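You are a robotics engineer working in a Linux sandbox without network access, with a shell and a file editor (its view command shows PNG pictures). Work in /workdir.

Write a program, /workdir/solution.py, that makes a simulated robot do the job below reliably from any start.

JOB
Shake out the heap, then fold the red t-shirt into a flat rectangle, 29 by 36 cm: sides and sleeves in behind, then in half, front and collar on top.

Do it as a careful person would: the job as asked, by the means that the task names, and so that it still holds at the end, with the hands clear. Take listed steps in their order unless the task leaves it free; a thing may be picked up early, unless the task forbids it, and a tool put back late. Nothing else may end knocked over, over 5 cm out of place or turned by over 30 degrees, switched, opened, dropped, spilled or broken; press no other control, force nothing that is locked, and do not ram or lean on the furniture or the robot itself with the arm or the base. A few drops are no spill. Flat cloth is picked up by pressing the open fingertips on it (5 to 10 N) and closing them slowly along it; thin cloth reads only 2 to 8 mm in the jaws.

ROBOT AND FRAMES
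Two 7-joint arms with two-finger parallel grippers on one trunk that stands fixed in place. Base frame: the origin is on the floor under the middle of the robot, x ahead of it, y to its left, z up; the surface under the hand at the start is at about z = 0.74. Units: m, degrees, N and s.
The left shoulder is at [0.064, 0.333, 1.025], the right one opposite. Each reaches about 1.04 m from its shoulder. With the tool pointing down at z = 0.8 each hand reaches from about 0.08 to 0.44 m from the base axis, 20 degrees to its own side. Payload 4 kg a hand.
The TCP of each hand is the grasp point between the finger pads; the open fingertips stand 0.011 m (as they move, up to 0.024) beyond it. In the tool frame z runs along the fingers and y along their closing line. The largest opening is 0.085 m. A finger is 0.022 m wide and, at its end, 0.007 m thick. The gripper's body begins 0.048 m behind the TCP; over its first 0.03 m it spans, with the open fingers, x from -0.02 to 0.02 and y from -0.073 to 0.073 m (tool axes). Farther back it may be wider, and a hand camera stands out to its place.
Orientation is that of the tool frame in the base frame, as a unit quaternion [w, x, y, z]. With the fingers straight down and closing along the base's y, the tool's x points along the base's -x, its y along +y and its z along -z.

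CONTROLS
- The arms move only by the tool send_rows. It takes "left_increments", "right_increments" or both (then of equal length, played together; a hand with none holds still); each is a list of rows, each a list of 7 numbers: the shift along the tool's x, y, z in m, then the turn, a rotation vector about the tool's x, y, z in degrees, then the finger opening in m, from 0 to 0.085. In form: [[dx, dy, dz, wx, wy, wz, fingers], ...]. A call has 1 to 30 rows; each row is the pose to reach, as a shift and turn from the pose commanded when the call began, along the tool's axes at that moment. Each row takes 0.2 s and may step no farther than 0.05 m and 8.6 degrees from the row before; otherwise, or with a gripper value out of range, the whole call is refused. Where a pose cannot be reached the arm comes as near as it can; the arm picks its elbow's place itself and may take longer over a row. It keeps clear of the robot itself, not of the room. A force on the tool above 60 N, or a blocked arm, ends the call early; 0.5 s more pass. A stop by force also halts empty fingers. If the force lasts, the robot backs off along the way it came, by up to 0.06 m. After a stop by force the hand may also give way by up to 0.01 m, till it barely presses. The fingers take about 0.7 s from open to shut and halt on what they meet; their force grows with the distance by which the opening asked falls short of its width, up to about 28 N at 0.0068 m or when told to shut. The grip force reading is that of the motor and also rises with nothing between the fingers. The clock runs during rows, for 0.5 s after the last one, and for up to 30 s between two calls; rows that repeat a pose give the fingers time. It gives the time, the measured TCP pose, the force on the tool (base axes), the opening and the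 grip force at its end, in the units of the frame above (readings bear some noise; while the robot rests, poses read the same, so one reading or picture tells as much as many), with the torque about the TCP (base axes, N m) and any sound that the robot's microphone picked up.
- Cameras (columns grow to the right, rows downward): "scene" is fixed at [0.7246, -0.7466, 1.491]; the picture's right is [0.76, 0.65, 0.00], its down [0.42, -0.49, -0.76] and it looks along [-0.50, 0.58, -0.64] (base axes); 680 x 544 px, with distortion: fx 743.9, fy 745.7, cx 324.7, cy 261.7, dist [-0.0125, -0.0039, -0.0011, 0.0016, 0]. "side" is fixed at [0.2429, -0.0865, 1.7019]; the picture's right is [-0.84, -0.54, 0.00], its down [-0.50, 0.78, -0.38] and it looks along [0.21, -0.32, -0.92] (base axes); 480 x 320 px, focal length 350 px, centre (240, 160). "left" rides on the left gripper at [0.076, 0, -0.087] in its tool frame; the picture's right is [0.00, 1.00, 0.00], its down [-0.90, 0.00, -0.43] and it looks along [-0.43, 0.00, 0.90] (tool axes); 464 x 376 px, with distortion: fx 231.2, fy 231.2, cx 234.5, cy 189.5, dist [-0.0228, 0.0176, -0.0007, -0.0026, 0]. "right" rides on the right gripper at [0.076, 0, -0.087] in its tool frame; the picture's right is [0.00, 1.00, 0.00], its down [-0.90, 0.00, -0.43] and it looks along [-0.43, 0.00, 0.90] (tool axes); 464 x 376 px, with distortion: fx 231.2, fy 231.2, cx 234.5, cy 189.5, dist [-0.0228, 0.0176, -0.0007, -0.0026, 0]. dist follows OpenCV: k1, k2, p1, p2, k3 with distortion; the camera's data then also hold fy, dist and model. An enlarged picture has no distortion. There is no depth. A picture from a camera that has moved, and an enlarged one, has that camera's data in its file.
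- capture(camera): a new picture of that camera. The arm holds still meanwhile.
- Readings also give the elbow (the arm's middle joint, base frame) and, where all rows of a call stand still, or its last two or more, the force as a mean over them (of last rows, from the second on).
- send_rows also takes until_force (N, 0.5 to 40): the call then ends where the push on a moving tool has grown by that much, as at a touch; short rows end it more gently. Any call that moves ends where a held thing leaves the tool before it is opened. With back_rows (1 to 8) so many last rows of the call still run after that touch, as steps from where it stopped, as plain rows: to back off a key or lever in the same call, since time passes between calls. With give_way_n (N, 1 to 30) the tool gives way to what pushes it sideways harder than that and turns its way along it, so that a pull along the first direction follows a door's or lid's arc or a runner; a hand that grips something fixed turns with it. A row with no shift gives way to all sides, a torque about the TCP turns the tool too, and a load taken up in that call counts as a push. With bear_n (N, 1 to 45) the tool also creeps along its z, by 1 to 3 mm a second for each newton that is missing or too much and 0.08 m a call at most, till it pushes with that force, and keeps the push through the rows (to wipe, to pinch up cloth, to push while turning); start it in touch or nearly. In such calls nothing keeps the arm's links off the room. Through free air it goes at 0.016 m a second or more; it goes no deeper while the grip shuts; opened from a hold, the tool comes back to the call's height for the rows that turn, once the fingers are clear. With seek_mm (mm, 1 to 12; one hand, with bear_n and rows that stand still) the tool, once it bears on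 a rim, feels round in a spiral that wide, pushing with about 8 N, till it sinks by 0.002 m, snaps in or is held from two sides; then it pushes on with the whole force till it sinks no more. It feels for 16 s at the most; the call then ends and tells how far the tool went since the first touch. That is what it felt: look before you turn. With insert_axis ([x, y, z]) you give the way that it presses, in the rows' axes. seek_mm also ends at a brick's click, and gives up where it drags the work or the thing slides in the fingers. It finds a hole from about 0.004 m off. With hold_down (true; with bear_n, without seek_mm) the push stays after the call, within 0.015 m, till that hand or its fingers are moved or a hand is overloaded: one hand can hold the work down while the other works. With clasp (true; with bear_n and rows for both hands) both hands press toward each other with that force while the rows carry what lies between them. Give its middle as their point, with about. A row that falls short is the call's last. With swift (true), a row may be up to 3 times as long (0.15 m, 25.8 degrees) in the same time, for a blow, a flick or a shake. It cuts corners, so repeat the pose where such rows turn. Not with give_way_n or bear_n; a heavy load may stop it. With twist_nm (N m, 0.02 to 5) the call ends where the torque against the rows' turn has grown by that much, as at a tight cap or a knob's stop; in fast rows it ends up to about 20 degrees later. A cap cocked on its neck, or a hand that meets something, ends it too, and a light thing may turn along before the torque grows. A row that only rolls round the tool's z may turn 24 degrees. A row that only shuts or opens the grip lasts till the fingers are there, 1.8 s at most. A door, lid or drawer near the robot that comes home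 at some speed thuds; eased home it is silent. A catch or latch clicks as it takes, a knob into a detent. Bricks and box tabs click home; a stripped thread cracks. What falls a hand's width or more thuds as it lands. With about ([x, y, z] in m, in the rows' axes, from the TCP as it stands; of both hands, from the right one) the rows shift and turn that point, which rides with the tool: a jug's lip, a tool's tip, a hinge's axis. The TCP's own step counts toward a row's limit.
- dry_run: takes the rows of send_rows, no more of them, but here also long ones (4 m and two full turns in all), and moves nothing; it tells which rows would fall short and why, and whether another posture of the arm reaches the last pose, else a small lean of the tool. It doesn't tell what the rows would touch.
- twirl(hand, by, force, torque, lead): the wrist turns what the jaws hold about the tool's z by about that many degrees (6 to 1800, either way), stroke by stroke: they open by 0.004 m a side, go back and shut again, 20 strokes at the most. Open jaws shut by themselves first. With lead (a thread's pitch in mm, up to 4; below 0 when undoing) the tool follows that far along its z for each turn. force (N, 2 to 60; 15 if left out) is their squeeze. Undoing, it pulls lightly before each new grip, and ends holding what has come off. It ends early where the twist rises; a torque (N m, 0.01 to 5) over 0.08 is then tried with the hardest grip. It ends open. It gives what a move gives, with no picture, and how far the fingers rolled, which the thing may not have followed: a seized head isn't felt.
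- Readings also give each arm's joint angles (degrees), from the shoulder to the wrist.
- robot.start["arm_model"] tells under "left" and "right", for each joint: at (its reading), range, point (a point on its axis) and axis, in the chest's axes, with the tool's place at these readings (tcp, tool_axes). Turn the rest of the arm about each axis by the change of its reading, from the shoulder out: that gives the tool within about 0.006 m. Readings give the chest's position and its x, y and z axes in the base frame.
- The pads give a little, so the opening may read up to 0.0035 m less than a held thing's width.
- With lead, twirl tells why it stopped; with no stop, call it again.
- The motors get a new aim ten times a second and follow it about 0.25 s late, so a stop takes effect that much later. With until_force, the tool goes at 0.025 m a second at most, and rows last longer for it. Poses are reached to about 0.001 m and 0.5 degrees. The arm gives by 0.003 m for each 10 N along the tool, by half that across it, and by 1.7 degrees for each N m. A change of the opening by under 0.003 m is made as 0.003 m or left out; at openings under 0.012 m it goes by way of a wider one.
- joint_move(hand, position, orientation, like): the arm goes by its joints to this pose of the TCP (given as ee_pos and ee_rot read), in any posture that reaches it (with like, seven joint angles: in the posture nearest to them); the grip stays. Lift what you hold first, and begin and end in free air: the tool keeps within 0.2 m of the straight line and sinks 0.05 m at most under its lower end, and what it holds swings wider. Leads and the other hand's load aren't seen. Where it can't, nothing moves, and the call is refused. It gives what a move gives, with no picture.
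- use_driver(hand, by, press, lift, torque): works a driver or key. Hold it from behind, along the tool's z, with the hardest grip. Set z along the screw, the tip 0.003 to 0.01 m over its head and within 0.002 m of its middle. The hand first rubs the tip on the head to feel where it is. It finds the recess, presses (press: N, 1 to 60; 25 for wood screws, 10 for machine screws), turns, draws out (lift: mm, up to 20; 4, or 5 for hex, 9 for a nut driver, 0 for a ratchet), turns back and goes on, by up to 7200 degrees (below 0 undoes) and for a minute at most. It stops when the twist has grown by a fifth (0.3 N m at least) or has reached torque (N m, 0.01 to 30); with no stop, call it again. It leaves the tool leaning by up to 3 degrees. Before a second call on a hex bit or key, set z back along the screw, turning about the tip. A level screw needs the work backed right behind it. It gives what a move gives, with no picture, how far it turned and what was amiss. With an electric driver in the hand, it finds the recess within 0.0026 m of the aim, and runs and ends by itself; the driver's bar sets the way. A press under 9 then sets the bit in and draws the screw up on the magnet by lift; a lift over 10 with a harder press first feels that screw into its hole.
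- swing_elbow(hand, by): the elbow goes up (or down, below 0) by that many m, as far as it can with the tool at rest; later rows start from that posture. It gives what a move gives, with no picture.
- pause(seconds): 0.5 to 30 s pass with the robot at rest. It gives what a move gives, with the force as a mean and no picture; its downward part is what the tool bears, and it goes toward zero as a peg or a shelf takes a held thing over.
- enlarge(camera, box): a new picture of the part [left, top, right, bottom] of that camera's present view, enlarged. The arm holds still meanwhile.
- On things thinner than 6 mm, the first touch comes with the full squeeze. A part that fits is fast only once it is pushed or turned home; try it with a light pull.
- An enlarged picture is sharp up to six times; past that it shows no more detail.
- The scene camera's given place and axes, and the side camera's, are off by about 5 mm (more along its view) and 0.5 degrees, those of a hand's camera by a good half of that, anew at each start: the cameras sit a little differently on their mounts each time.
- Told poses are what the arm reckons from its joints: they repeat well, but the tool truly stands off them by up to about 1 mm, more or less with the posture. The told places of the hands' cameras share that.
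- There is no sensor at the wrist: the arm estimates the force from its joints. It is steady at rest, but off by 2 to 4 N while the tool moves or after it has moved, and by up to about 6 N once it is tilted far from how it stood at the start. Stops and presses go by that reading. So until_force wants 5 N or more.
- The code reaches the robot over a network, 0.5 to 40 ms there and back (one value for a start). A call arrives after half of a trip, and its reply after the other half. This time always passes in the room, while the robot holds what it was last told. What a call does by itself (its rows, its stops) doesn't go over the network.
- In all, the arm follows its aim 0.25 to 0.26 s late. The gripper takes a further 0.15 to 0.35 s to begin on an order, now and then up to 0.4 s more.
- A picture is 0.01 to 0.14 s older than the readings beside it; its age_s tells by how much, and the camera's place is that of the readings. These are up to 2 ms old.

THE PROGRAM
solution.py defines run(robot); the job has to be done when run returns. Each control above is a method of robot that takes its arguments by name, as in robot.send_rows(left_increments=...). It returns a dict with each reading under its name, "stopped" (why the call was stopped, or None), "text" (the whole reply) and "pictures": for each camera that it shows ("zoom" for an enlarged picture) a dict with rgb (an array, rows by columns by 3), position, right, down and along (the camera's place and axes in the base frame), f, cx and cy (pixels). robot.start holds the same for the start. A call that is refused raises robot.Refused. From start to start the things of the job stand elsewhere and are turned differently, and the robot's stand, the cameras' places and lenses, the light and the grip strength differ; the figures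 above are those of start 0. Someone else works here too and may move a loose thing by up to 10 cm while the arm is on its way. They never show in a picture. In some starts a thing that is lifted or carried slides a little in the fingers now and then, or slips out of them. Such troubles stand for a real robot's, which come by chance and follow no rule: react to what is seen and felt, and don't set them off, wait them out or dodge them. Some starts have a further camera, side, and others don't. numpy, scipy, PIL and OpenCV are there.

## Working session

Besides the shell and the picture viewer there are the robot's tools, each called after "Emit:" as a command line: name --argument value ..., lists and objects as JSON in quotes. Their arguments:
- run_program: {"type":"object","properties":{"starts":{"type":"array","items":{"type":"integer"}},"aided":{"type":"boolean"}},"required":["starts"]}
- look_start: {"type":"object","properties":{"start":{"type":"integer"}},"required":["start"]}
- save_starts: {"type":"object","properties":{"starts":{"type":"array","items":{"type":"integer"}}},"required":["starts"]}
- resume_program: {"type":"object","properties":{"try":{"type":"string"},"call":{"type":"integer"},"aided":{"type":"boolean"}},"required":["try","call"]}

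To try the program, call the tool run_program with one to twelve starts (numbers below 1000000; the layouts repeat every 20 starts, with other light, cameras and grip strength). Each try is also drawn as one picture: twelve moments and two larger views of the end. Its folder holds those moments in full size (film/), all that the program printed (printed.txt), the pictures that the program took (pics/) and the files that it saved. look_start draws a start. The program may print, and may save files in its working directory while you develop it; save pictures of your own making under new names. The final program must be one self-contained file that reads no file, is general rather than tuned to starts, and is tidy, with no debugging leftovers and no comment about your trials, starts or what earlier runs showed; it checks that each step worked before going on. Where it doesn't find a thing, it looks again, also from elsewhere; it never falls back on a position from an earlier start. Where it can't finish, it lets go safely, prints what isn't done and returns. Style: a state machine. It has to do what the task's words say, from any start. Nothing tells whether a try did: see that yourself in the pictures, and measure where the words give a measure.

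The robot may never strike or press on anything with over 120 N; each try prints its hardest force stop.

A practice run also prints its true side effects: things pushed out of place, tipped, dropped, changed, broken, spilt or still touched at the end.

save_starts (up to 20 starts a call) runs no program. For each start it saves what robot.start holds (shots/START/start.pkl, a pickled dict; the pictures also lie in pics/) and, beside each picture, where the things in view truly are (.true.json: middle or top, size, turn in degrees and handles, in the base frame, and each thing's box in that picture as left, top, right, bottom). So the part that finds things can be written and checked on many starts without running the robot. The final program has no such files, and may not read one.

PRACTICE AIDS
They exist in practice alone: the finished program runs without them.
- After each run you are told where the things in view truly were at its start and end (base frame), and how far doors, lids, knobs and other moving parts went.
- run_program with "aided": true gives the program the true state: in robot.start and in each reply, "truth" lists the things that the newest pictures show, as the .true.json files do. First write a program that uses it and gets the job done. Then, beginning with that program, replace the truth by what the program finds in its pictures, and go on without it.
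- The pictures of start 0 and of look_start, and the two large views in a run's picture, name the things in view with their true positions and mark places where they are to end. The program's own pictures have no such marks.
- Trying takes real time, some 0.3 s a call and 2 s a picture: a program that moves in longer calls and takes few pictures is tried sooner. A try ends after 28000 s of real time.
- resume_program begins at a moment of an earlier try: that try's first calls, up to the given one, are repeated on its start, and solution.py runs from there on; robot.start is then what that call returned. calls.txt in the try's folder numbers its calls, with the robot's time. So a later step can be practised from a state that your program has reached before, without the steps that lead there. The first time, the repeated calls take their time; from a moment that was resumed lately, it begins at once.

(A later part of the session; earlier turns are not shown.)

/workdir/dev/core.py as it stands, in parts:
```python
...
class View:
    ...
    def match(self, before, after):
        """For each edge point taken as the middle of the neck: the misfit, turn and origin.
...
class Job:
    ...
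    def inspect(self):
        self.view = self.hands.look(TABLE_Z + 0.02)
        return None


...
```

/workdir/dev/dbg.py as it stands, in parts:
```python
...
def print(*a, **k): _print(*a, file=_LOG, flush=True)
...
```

View /workdir/view/a.jpg

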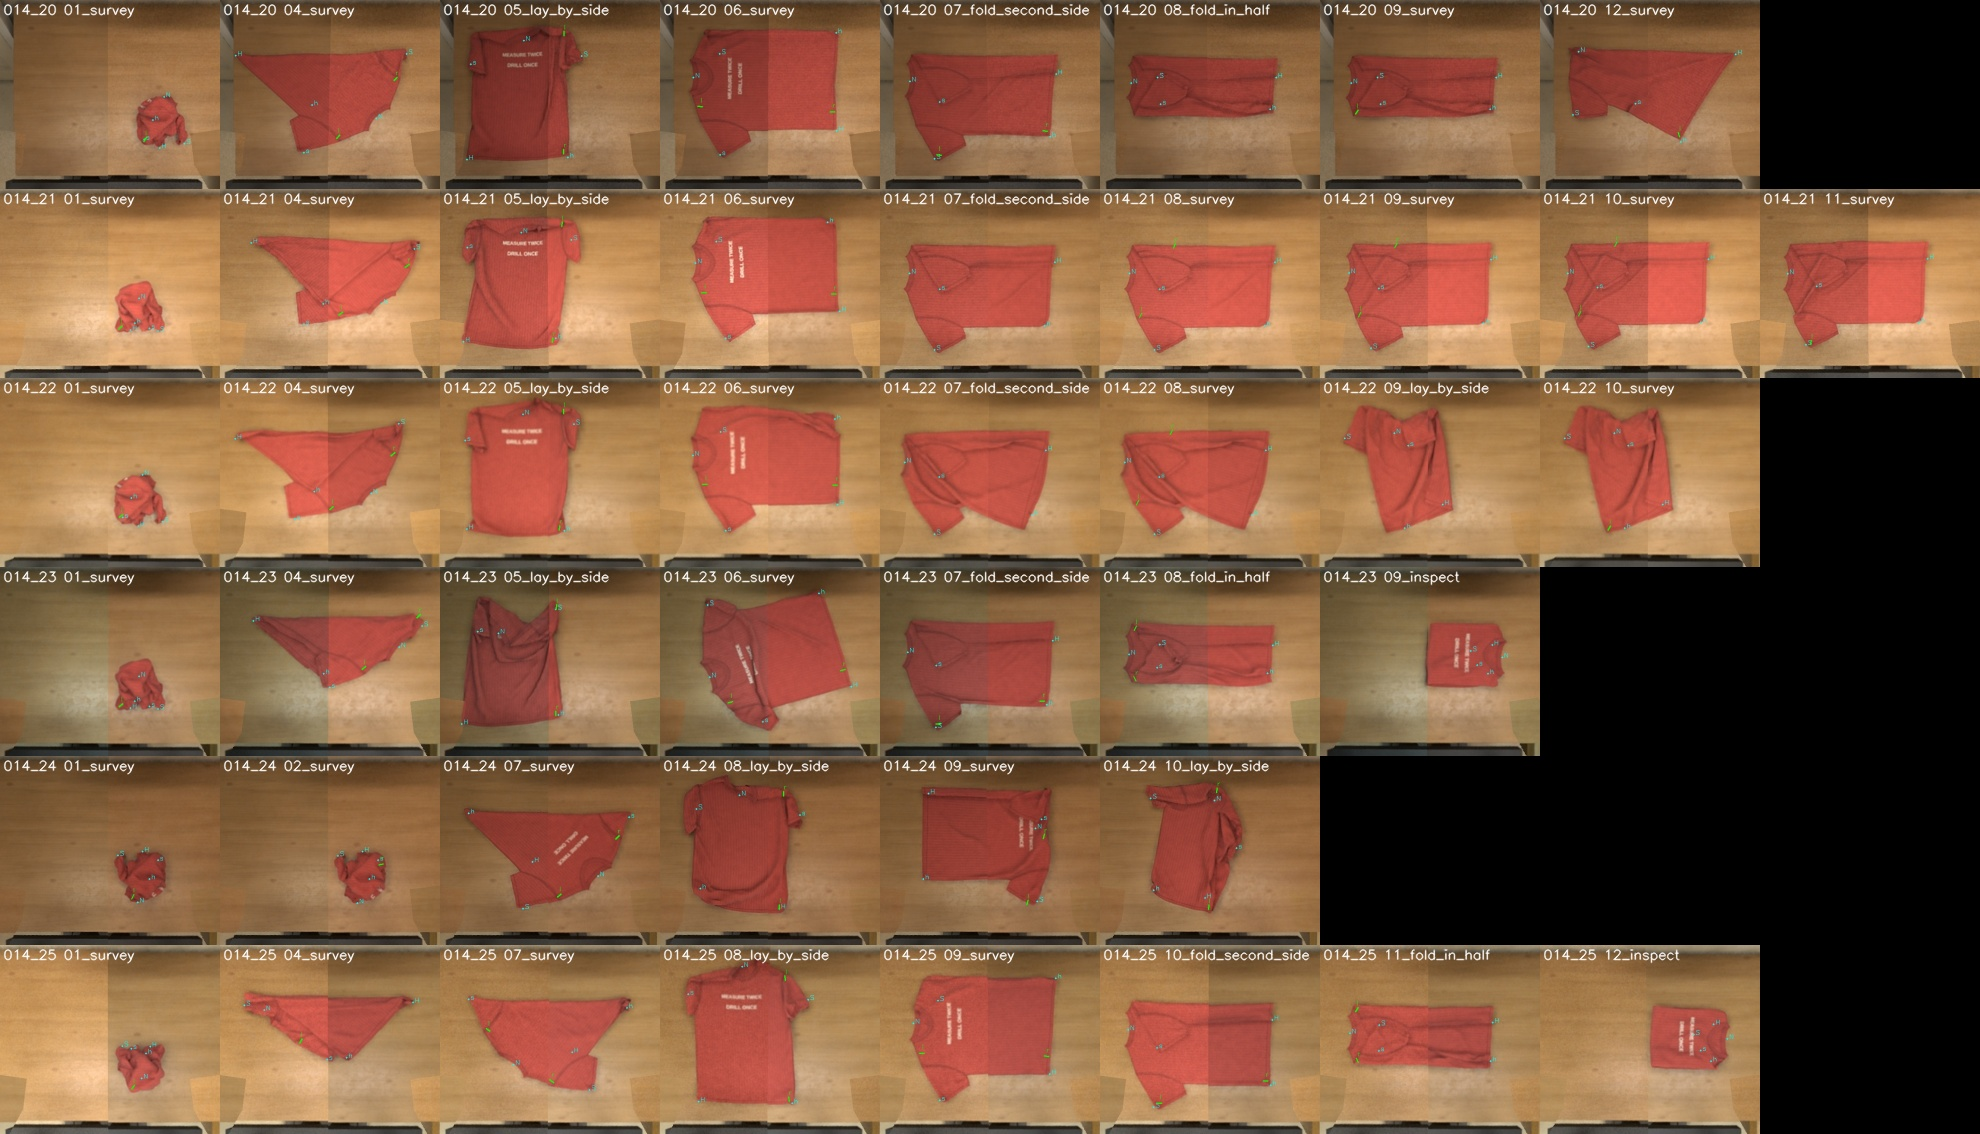

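```bash
cd /workdir && cat > dev/close.py <<'EOF'
import sys,glob,cv2,numpy as np
rows=[]
for d in sum([sorted(glob.glob(f'/workdir/runs/{p}*')) for p in sys.argv[1:]],[]):
    fs=glob.glob(d+'/top_*inspect.jpg')
    if not fs or not glob.glob(d+'/end_left.jpg'): continue
    im=cv2.imread(sorted(fs)[-1]); red=(im[...,2].astype(int)-2*im[...,1]+im[...,0])>0.14*(im.sum(2)+25); ys,xs=np.nonzero(red); cy,cx=int(np.median(ys)),int(np.median(xs))
    a=cv2.resize(cv2.getRectSubPix(im,(240,195),(cx,cy)),(480,390),interpolation=cv2.INTER_CUBIC); cv2.putText(a,d.split('/')[-1],(3,16),0,0.6,(255,255,255),1,cv2.LINE_AA)
    rows.append(np.hstack([a]+[cv2.resize(cv2.imread(f'{d}/end_{n}.jpg'),(480,390),interpolation=cv2.INTER_AREA) for n in('left','right','scene')]))
cv2.imwrite('/workdir/view/a.jpg',np.vstack(rows))
EOF
python3 dev/close.py 014; for s in 23 25; do awk '/STATE fold_second/{p=1} p' runs/014_start$s/log.txt | sed -E 's/ q\[[-0-9,]*\]//g' | cut -c1-200; done; python3 - <<'EOF'
import cv2,numpy as np
r=[cv2.resize(cv2.imread(f'/workdir/runs/014_start{s}')[110:400,130:540],None,fx=1.55,fy=1.55,interpolation=cv2.INTER_CUBIC) for s in ('20/top_07_fold_second_side.jpg','20/top_08_fold_in_half.jpg','21/top_07_fold_second_side.jpg','23/top_08_fold_in_half.jpg','25/top_11_fold_in_half.jpg','22/top_07_fold_second_side.jpg')]
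cv2.imwrite('/workdir/view/b.jpg',np.vstack([np.hstack(r[:3]),np.hstack(r[3:])]))
EOF
```

```text
STATE fold_second_side
#72 look/se10 4.1s r3 t188.0 |l [0.362 0.14  1.381] F[-1,0,-1] o85.2 |r [ 0.362 -0.179  1.381] F[-1,1,-1] o84.7
   TRUTH [[0.678, -0.32, 0.749], [0.38, -0.293, 0.742], [0.274, 0.222, 0.743], [0.562, 0.22, 0.75]] neck [0.625, 0.352, 0.742] open 0.76 top 0.771
   VIEW 7 call 74 area 0.267 rect [0.507 0.696] fill 0.76 collar 0.40 up 87 face False hem True
   STRIP wav 1.8 len 0.694 widths [0.443 0.499 0.454 0.373 0.378 0.381 0.383 0.384 0.383]
#75 pinch/se9 3.7s r8 t191.7 |l [0.292 0.208 0.77 ] F[1,1,0] o45.1 |r [ 0.398 -0.272  0.77 ] F[0,-1,-1] o44.9
#76 pinch/se4 6.1s r47 t197.8 |l [0.291 0.208 0.767] F[0,0,7] o3.6 |r [ 0.398 -0.271  0.766] F[-1,2,7] o4.1
#77 carry_over/se14 4.1s r27 t201.9 |l [0.631 0.206 0.78 ] F[-1,1,2] o3.6 |r [ 0.508 -0.275  0.779] F[-1,0,0] o4.1
#78 release/se1 1.1s r10 t203.0 |l [0.631 0.206 0.78 ] F[-1,1,2] o35.5 |r [ 0.508 -0.275  0.779] F[-1,0,0] o34.8
#79 release/se4 2.0s r10 t205.0 |l [0.68  0.205 0.84 ] F[1,-1,1] o35.5 |r [ 0.556 -0.276  0.84 ] F[-1,0,-2] o34.8
STATE fold_in_half
#80 look/se8 3.7s r5 t208.7 |l [0.36 0.14 1.38] F[-1,-2,-1] o84.7 |r [ 0.362 -0.18   1.38 ] F[-2,0,-2] o85.2
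   TRUTH [[0.657, -0.32, 0.75], [0.526, -0.296, 0.761], [0.66, 0.205, 0.758], [0.551, 0.216, 0.745]] neck [0.615, 0.347, 0.742] open 0.53 top 0.781
   VIEW 8 call 82 area 0.183 rect [0.285 0.688] fill 0.93 collar 1.31 up -2 face False hem False
   STRIP wav 1.2 len 0.687 widths [0.274 0.272 0.271 0.27  0.271 0.275 0.278 0.276 0.265]
#83 pinch/se12 4.6s r10 t213.3 |l [0.732 0.319 0.771] F[-2,0,1] o44.9 |r [0.495 0.318 0.77 ] F[-2,-1,0] o45.1
#84 pinch/se4 2.5s r19 t215.8 |l [0.735 0.317 0.768] F[0,-2,7] o3.6 |r [0.499 0.32  0.768] F[-1,-1,7] o3.6
#85 carry_over/se20 4.5s r35 t220.3 |l [ 0.722 -0.284  0.786] F[-4,1,2] o3.6 |r [ 0.483 -0.276  0.789] F[0,1,-1] o3.6
#86 release/se1 1.1s r9 t221.4 |l [ 0.723 -0.283  0.784] F[-2,0,2] o35.5 |r [ 0.483 -0.276  0.788] F[-1,1,0] o35.5
#87 release/se4 1.3s r8 t222.7 |l [ 0.721 -0.355  0.844] F[-1,-1,-1] o35.5 |r [ 0.481 -0.348  0.848] F[-1,1,0] o35.5
STATE inspect
#88 look/se11 5.1s r4 t227.8 |l [0.365 0.144 1.378] F[0,0,0] o84.7 |r [ 0.361 -0.18   1.38 ] F[-2,-1,-2] o84.7
   TRUTH [[0.658, -0.318, 0.746], [0.525, -0.298, 0.755], [0.631, -0.218, 0.745], [0.564, -0.247, 0.75]] neck [0.6, -0.364, 0.742] open 0.29 top 0.783
   VIEW 9 call 90 area 0.100 rect [0.298 0.366] fill 0.92 collar 1.05 up -94 face True hem False
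STATE fold_second_side
#101 look/se9 4.1s r3 t285.1 |l [0.361 0.14  1.381] F[0,-1,0] o85.2 |r [ 0.36 -0.18  1.38] F[0,-1,0] o85.2
   TRUTH [[0.673, -0.318, 0.755], [0.368, -0.31, 0.746], [0.266, 0.232, 0.747], [0.542, 0.217, 0.749]] neck [0.626, 0.351, 0.742] open 0.77 top 0.764
   VIEW 10 call 103 area 0.261 rect [0.498 0.678] fill 0.77 collar 0.44 up 87 face False hem True
   STRIP wav 2.1 len 0.676 widths [0.436 0.493 0.46  0.372 0.373 0.376 0.374 0.373 0.372]
#104 pinch/se9 3.0s r3 t288.1 |l [0.284 0.202 0.77 ] F[-1,-1,0] o45.2 |r [ 0.389 -0.288  0.77 ] F[0,0,1] o45.2
#105 pinch/se4 6.1s r42 t294.2 |l [0.285 0.202 0.767] F[-1,-1,7] o3.2 |r [ 0.392 -0.287  0.766] F[2,0,7] o4.0
#106 carry_over/se14 4.2s r27 t298.4 |l [0.612 0.197 0.779] F[1,-1,0] o3.2 |r [ 0.481 -0.291  0.778] F[0,0,1] o4.0
#107 release/se1 2.0s r12 t300.4 |l [0.612 0.197 0.779] F[2,0,0] o35.2 |r [ 0.481 -0.291  0.778] F[0,1,1] o35.2
#108 release/se4 1.4s r7 t301.8 |l [0.66  0.196 0.84 ] F[-1,0,0] o35.2 |r [ 0.528 -0.292  0.838] F[0,0,0] o35.2
STATE fold_in_half
#109 look/se8 3.6s r4 t305.4 |l [0.361 0.14  1.379] F[0,0,-1] o85.2 |r [ 0.36  -0.182  1.38 ] F[-2,-1,0] o85.2
   TRUTH [[0.66, -0.32, 0.757], [0.48, -0.309, 0.756], [0.649, 0.207, 0.767], [0.529, 0.208, 0.75]] neck [0.611, 0.342, 0.742] open 0.54 top 0.772
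   VIEW 11 call 111 area 0.180 rect [0.288 0.669] fill 0.93 collar 1.25 up -1 face False hem False
   STRIP wav 2.1 len 0.668 widths [0.273 0.273 0.269 0.27  0.272 0.277 0.279 0.281 0.28 ]
#112 pinch/se12 4.9s r10 t310.3 |l [0.716 0.315 0.771] F[1,-1,0] o45.2 |r [0.478 0.306 0.769] F[0,0,1] o45.2
#113 pinch/se4 6.1s r52 t316.4 |l [0.718 0.312 0.769] F[-1,-3,7] o6.4 |r [0.484 0.308 0.77 ] F[1,1,8] o7.2
#114 carry_over/se18 4.2s r37 t320.6 |l [ 0.706 -0.306  0.79 ] F[-1,0,3] o3.2 |r [ 0.474 -0.297  0.788] F[3,1,2] o7.2
#115 release/se1 1.1s r11 t321.7 |l [ 0.706 -0.304  0.785] F[2,-2,0] o35.2 |r [ 0.472 -0.296  0.787] F[1,0,0] o34.8
#116 release/se4 1.4s r9 t323.1 |l [ 0.704 -0.376  0.845] F[2,-1,-1] o35.2 |r [ 0.472 -0.369  0.847] F[0,0,1] o35.2
STATE inspect
#117 look/se11 4.7s r5 t327.8 |l [0.357 0.14  1.376] F[1,-1,-1] o85.2 |r [ 0.362 -0.179  1.381] F[0,0,0] o85.2
#118 look/jo0 5.3s r5 t333.1 |r [ 0.36 -0.18  1.38] F[0,-2,-1] o85.2
   TRUTH [[0.651, -0.324, 0.746], [0.48, -0.311, 0.751], [0.604, -0.231, 0.745], [0.53, -0.263, 0.75]] neck [0.585, -0.387, 0.742] open 0.3 top 0.781
   VIEW 12 call 120 area 0.097 rect [0.286 0.36 ] fill 0.94 collar 1.28 up -172 face True hem False
```

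View /workdir/view/a.jpg

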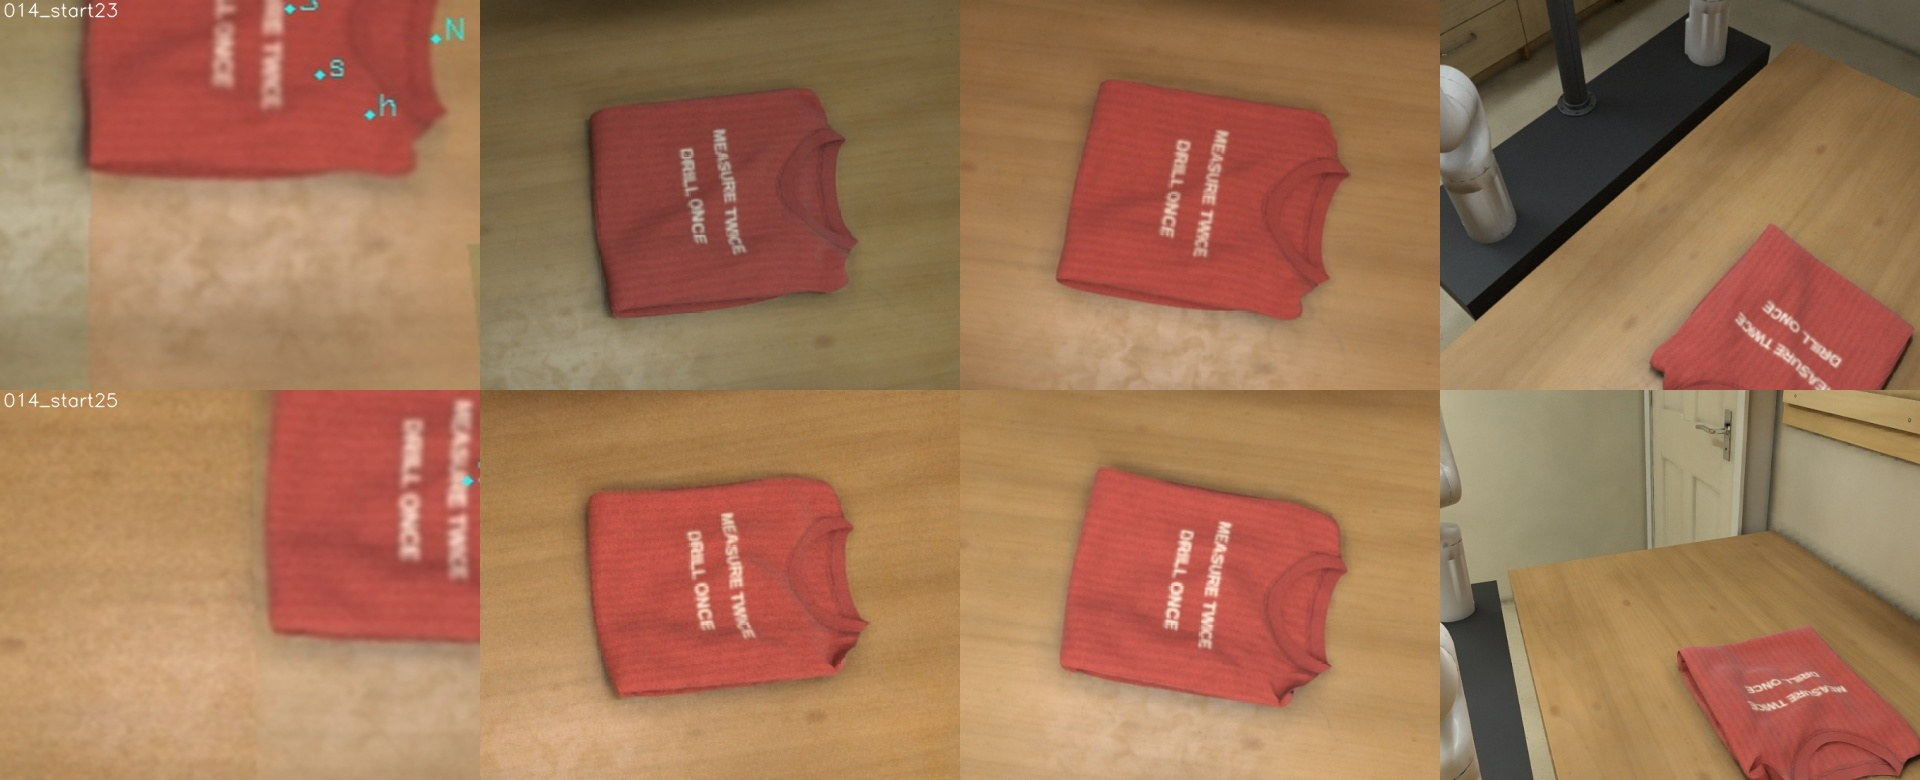

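View /workdir/view/b.jpg

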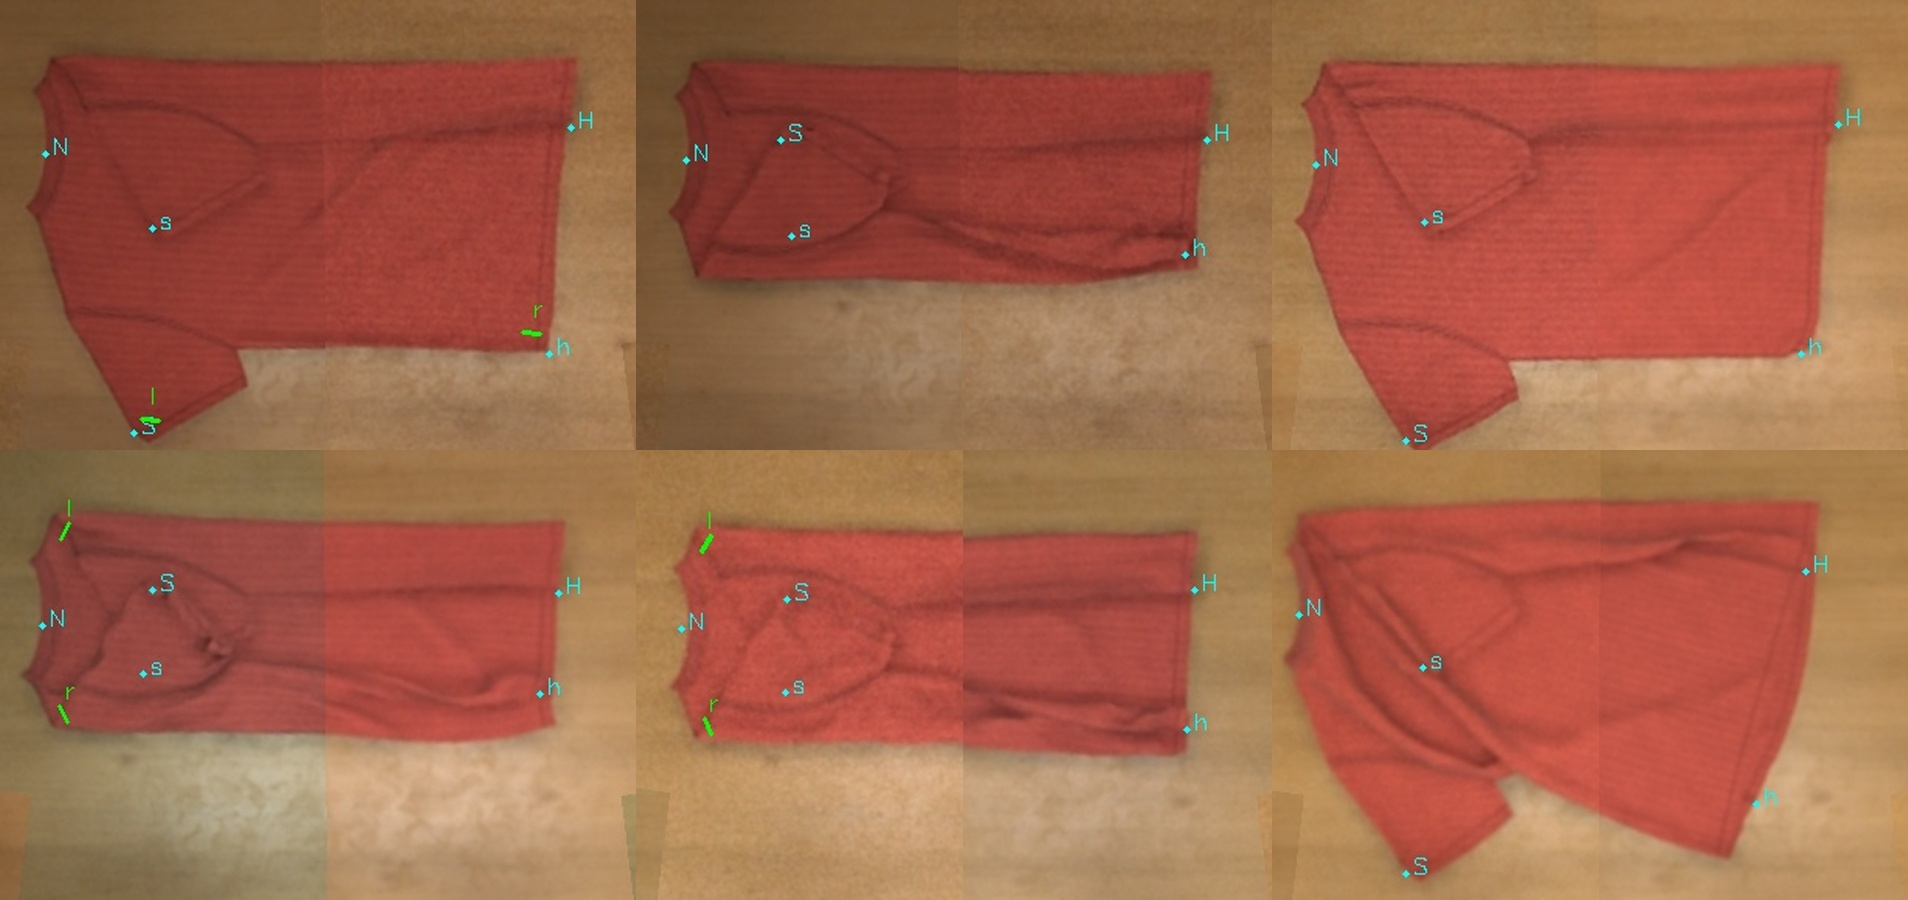

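```bash
cd /workdir && sed -n '/^#4[6-9] \|^#5[0-7] \|^#6[4-9] \|^#7[0-2] /,+1p' runs/014_start24/log.txt | grep -v TRUTH | sed -E 's/ F\[[-0-9,]*\]//g' | cut -c1-210 | uniq; grep -h 'settle' runs/014*/log.txt | cut -c1-150; sed -n '/^#7[5-9] \|^#8[0-9] /p' runs/014_start21/log.txt | grep pinch | sed -E 's/ q\[[-0-9,]*\]//g' | cut -c1-150
```

```text
#46 pinch/se9 3.7s r27 t131.2 |l [0.49  0.112 0.772] o44.8 q[-125,-55,-127,97,-52,56,124]
#47 pinch/se4 2.7s r19 t133.9 |l [0.491 0.111 0.766] o5.2 q[-125,-56,-127,98,-53,56,125]
#48 shake_and_lay/se5 2.3s r17 t136.2 |l [0.498 0.325 0.998] o5.2 q[-132,-30,-104,99,-35,68,125] |r [ 0.501 -0.364  0.999] o4.4 q[140,-18,138,100,14,58,-96]
#49 shake_and_lay/sw0 2.8s r19 t139.0 |l [0.498 0.324 0.998] o5.2 q[-174,-14,-170,100,-3,57,96]
#50 shake_and_lay/sw0 0.8s r5 t139.8 |r [ 0.501 -0.364  0.999] o4.4 q[140,-18,138,100,14,58,-96]
#51 shake_and_lay/se4 2.6s r19 t142.4 |l [0.47  0.326 1.339] o5.2 q[-158,23,-167,98,15,45,79] |r [ 0.469 -0.365  1.339] o4.0 q[136,24,171,98,-40,56,-49]
#52 shake_and_lay/se2 3.0s r22 t145.4 |l [0.47  0.376 1.338] o5.2 q[-147,25,-153,97,18,46,83] |r [ 0.469 -0.416  1.338] o4.0 q[125,20,173,97,-48,63,-37]
   STOP stopped in row 2 (right hand): the force on the tool changed by as much as was asked; the commanded pose now l
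#53 shake_and_lay/se1 0.7s r12 t146.1 |l [0.469 0.37  1.341] o5.2 q[-148,25,-155,97,18,46,81] |r [ 0.469 -0.41   1.341] o4.0 q[125,22,171,97,-48,63,-38]
#54 shake/se6 3.4s r40 t149.5 |l [0.469 0.369 1.34 ] o4.8 q[-130,28,-150,97,35,51,67] |r [ 0.469 -0.41   1.341] o3.6 q[124,22,171,97,-48,63,-38]
#55 shake_and_lay/se17 1.9s r16 t151.4 |l [0.3   0.369 1.282] o4.8 q[-141,48,-172,109,34,69,62] |r [ 0.331 -0.41   1.293] o3.6 q[63,34,175,107,-63,118,-2]
   TEXT right hand out of reach, approached as far as the arm can: row 5 (row 5: joint 3, 6 at its end (1 is at the shoulder); short by 0.034 m and 1.0 degrees)
#56 shake_and_lay/se10 0.7s r4 t152.1 |l [0.265 0.369 1.26 ] o4.8 q[-142,52,-174,112,31,72,62] |r [ 0.33  -0.41   1.292] o3.6 q[63,34,176,107,-62,118,-2]
   TEXT right hand out of reach, approached as far as the arm can: row 1 (row 1: joint 3, 6 at its end (1 is at the shoulder); short by 0.073 m and 2.0 degrees)
#57 shake_and_lay/se10 4.9s r35 t157.0 |l [0.749 0.369 0.778] o4.4 q[-14,73,-40,38,39,78,80] |r [ 0.749 -0.41   0.779] o3.6 q[11,82,86,40,-82,93,-61]
#58 release/se1 2.1s r15 t159.1 |l [0.748 0.37  0.778] o35.2 q[-14,73,-40,38,39,77,80] |r [ 0.748 -0.411  0.779] o34.8 q[11,82,86,39,-82,94,-62]
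#64 pinch/se12 4.4s r8 t176.9 |l [ 0.369 -0.07   0.769] o45.2 q[-103,-55,-133,93,-47,55,32] |r [ 0.644 -0.34   0.771] o44.8 q[-7,54,-12,75,12,52,-52]
#65 pinch/se4 3.7s r26 t180.6 |l [ 0.371 -0.071  0.766] o3.2 q[-103,-55,-133,93,-48,54,32] |r [ 0.646 -0.34   0.766] o3.2 q[-7,55,-12,75,12,51,-52]
#66 shake_and_lay/se6 2.5s r17 t183.1 |l [0.5   0.292 0.998] o3.2 q[-140,-21,-129,98,-20,61,107] |r [ 0.499 -0.092  0.993] o3.2 q[44,23,18,89,-3,61,-116]
#67 shake_and_lay/sw0 2.2s r14 t185.3 |l [0.501 0.291 0.997] o3.2 q[-173,-15,-174,99,-1,57,90]
#68 shake_and_lay/se6 1.7s r11 t187.0 |l [0.469 0.291 1.46 ] o3.2 q[-158,15,-172,69,15,67,79] |r [ 0.472 -0.093  1.461] o3.2 q[70,2,12,55,47,84,-136]
#69 shake/se6 2.8s r18 t189.8 |l [0.469 0.292 1.46 ] o3.2 q[-113,18,-152,68,40,74,63] |r [ 0.472 -0.092  1.46 ] o3.2 q[68,2,10,55,47,84,-136]
#70 shake_and_lay/se18 2.8s r16 t192.6 |l [0.306 0.292 1.408] o3.2 q[-74,30,-175,82,69,117,29] |r [ 0.283 -0.093  1.401] o3.2 q[79,-19,-5,77,41,88,-162]
   TEXT left hand out of reach, approached as far as the arm can: row 5 (row 5: joint 3, 6 at its end (1 is at the shoulder); short by 0.024 m and 1.0 degrees)
#71 shake_and_lay/se11 0.7s r5 t193.3 |l [0.305 0.292 1.408] o3.2 q[-74,30,-175,82,69,117,29] |r [ 0.245 -0.092  1.38 ] o3.2 q[78,-23,-9,83,38,86,-168]
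   TEXT left hand out of reach, approached as far as the arm can: row 1 (row 1: joint 3, 6 at its end (1 is at the shoulder); short by 0.066 m and 2.0 degrees)
#72 shake_and_lay/se11 4.2s r27 t197.5 |l [0.847 0.294 0.778] o3.2 q[-12,83,-77,37,83,71,64] |r [ 0.848 -0.091  0.778] o3.2 q[21,74,24,33,-31,55,-95]
#73 release/se1 1.5s r9 t199.0 |l [0.847 0.294 0.778] o35.2 q[-12,83,-77,37,83,71,64] |r [ 0.848 -0.091  0.778] o35.2 q[21,74,24,33,-31,55,-95]
#76 pinch/se12 4.4s r9 t200.0 |l [0.432 0.292 0.77 ] F[0,0,2] o45.2 |r [0.742 0.138 0.771] F[2,-1,7] o45.6
#77 pinch/se4 6.2s r38 t206.2 |l [0.432 0.292 0.766] F[-1,-1,7] o4.4 |r [0.745 0.137 0.768] F[-2,-4,8] o0.0
#83 pinch/se12 4.3s r5 t218.4 |l [0.435 0.298 0.771] F[0,-2,1] o44.8 |r [0.746 0.131 0.772] F[0,-2,9] o45.6
#84 pinch/se4 2.5s r16 t220.9 |l [0.436 0.298 0.766] F[-1,-2,8] o3.6 |r [0.747 0.13  0.769] F[0,-2,9] o0.0
```

```bash
cd /workdir && sed -n '/^#3[7-9] \|^#4[0-4] \|^#59 \|^#6[0-3] /p' runs/014_start24/log.txt | sed -E 's/ F\[[-0-9,]*\]//g' | cut -c1-210; cat runs/01[24]*/log.txt | python3 -c "
import sys,re,collections
c=collections.defaultdict(list)
for l in sys.stdin:
    m=re.match(r'#\d+ (\w+)/(\w\w)',l)
    if not m: continue
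    for h,q in re.findall(r'\|(\w) .*?q\[([-0-9,]*)\]',l):
        q=list(map(int,q.split(','))); c[m[1]+'/'+m[2],h].append(q)
import numpy as np
for k,v in sorted(c.items()):
    v=np.array(v); print(k,len(v),'j1',np.percentile(v[:,0],[0,10,50,90,100]).astype(int),'j2',np.percentile(v[:,1],[0,50,100]).astype(int),'j3',np.percentile(v[:,2],[0,10,50,90,100]).astype(int))
"
```

```text
#37 shake_and_lay/se5 2.7s r23 t104.5 |l [0.498 0.33  0.996] o4.0 q[-20,16,-26,99,9,57,81] |r [ 0.5   -0.372  0.998] o5.2 q[48,43,96,101,-50,81,-36]
#38 shake_and_lay/sw0 2.5s r16 t107.0 |r [ 0.5   -0.372  0.998] o5.2 q[28,17,45,100,-17,59,-68]
#39 shake_and_lay/se4 2.2s r19 t109.2 |l [0.469 0.329 1.34 ] o4.0 q[-22,-24,-10,98,-19,46,106] |r [ 0.469 -0.369  1.34 ] o4.8 q[31,-26,20,98,21,48,-104]
#40 shake_and_lay/se2 3.6s r31 t112.8 |l [0.469 0.404 1.34 ] o2.0 q[-17,-21,6,97,-24,49,120] |r [ 0.47  -0.445  1.34 ] o4.8 q[37,-29,34,96,18,48,-92]
#41 shake_and_lay/se1 0.8s r6 t113.6 |l [0.47  0.398 1.34 ] o0.0 q[-18,-21,4,97,-24,48,118] |r [ 0.47  -0.437  1.34 ] o4.8 q[36,-28,33,96,18,48,-92]
#42 shake_and_trail/se17 4.9s r36 t118.5 |l [0.251 0.681 1.201] o84.8 q[-88,-2,-25,84,-1,78,2] |r [0.447 0.158 1.642] o4.4 q[86,12,57,40,-31,44,13]
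#43 shake/se6 3.5s r25 t122.0 |r [0.446 0.16  1.642] o4.4 q[74,11,34,39,-15,42,6]
#44 shake_and_trail/se16 5.5s r40 t127.5 |l [0.332 0.13  1.3  ] o84.8 q[-65,-34,-36,76,-43,104,27] |r [ 0.477 -0.598  0.799] o4.4 q[119,-49,138,96,40,51,-31]
#59 release/se4 1.3s r7 t160.4 |l [0.748 0.37  0.838] o35.2 q[-13,69,-40,34,37,84,81] |r [ 0.748 -0.411  0.84 ] o34.8 q[10,78,88,36,-81,99,-63]
#60 look/se10 3.9s r2 t164.3 |l [0.36  0.139 1.381] o85.3 q[-51,-11,-68,51,-4,103,-14] |r [ 0.359 -0.178  1.378] o84.8 q[109,26,143,57,-38,113,16]
#61 look/jo0 8.2s r5 t172.5 |r [ 0.36 -0.18  1.38] o84.8 q[7,-6,-25,54,10,104,-20]
('begin/jo', 'l') 12 j1 [10 10 17 19 20] j2 [-2 -2 -2] j3 [-35 -34 -29 -27 -26]
('begin/jo', 'r') 12 j1 [1 4 5 6 7] j2 [-6 -6 -6] j3 [-29 -27 -27 -25 -25]
('carry_over/se', 'l') 10 j1 [ 5  5 12 57 67] j2 [36 52 76] j3 [-18 -15  -7  -2   0]
('carry_over/se', 'r') 10 j1 [-28  -9   5  47 147] j2 [-61  49  74] j3 [-52 -21 -13  25 114]
('look/jo', 'l') 3 j1 [13 13 14 14 14] j2 [-2 -2 -2] j3 [-33 -32 -32 -31 -31]
('look/jo', 'r') 11 j1 [2 4 6 6 7] j2 [-6 -6 -6] j3 [-29 -28 -26 -25 -25]
('look/se', 'l') 91 j1 [-51   3  22  65 114] j2 [-11  -2   7] j3 [-99 -45 -24  15  52]
('look/se', 'r') 91 j1 [-95 -30  28  91 146] j2 [-13  -6  26] j3 [-142  -48   -9   35  143]
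('pinch/se', 'l') 197 j1 [-125   -1   29   54   69] j2 [-56  50  81] j3 [-133  -38  -16    7   34]
('pinch/se', 'r') 185 j1 [-135  -21    8   44  145] j2 [-87  44  74] j3 [-124  -21   -1   38  116]
('release/se', 'l') 186 j1 [-14  -7   2  12  59] j2 [14 66 83] j3 [-79 -37   4  38  53]
('release/se', 'r') 162 j1 [-159  -20    6   25  164] j2 [-82  67  82] j3 [-147  -21   24   52  141]
('shake/se', 'l') 87 j1 [-130  -35   28   44   74] j2 [-28 -16  28] j3 [-152  -27   -5   20   34]
('shake/se', 'r') 82 j1 [-95 -10  38  73 124] j2 [-29 -12  22] j3 [-139  -25   11   27  171]
('shake_and_lay/se', 'l') 270 j1 [-158  -28   -3   32   57] j2 [-30 -15  83] j3 [-175  -39   -5   26  106]
('shake_and_lay/se', 'r') 270 j1 [-159  -12   22   64  162] j2 [-75  -2  82] j3 [-164  -14   18   86  176]
('shake_and_lay/sw', 'l') 27 j1 [-174  -25   -8   33   40] j2 [-15  17  20] j3 [-174  -39  -22   42   51]
('shake_and_lay/sw', 'r') 39 j1 [-139   -6   28   52  140] j2 [-25  17  28] j3 [-163  -24   33   45  138]
('shake_and_trail/se', 'l') 100 j1 [-88 -25   0  40  76] j2 [-34  11  44] j3 [-62 -39   8  37  66]
('shake_and_trail/se', 'r') 100 j1 [-103  -21    2   53  119] j2 [-49  -4  51] j3 [-131  -19   17   54  138]
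```

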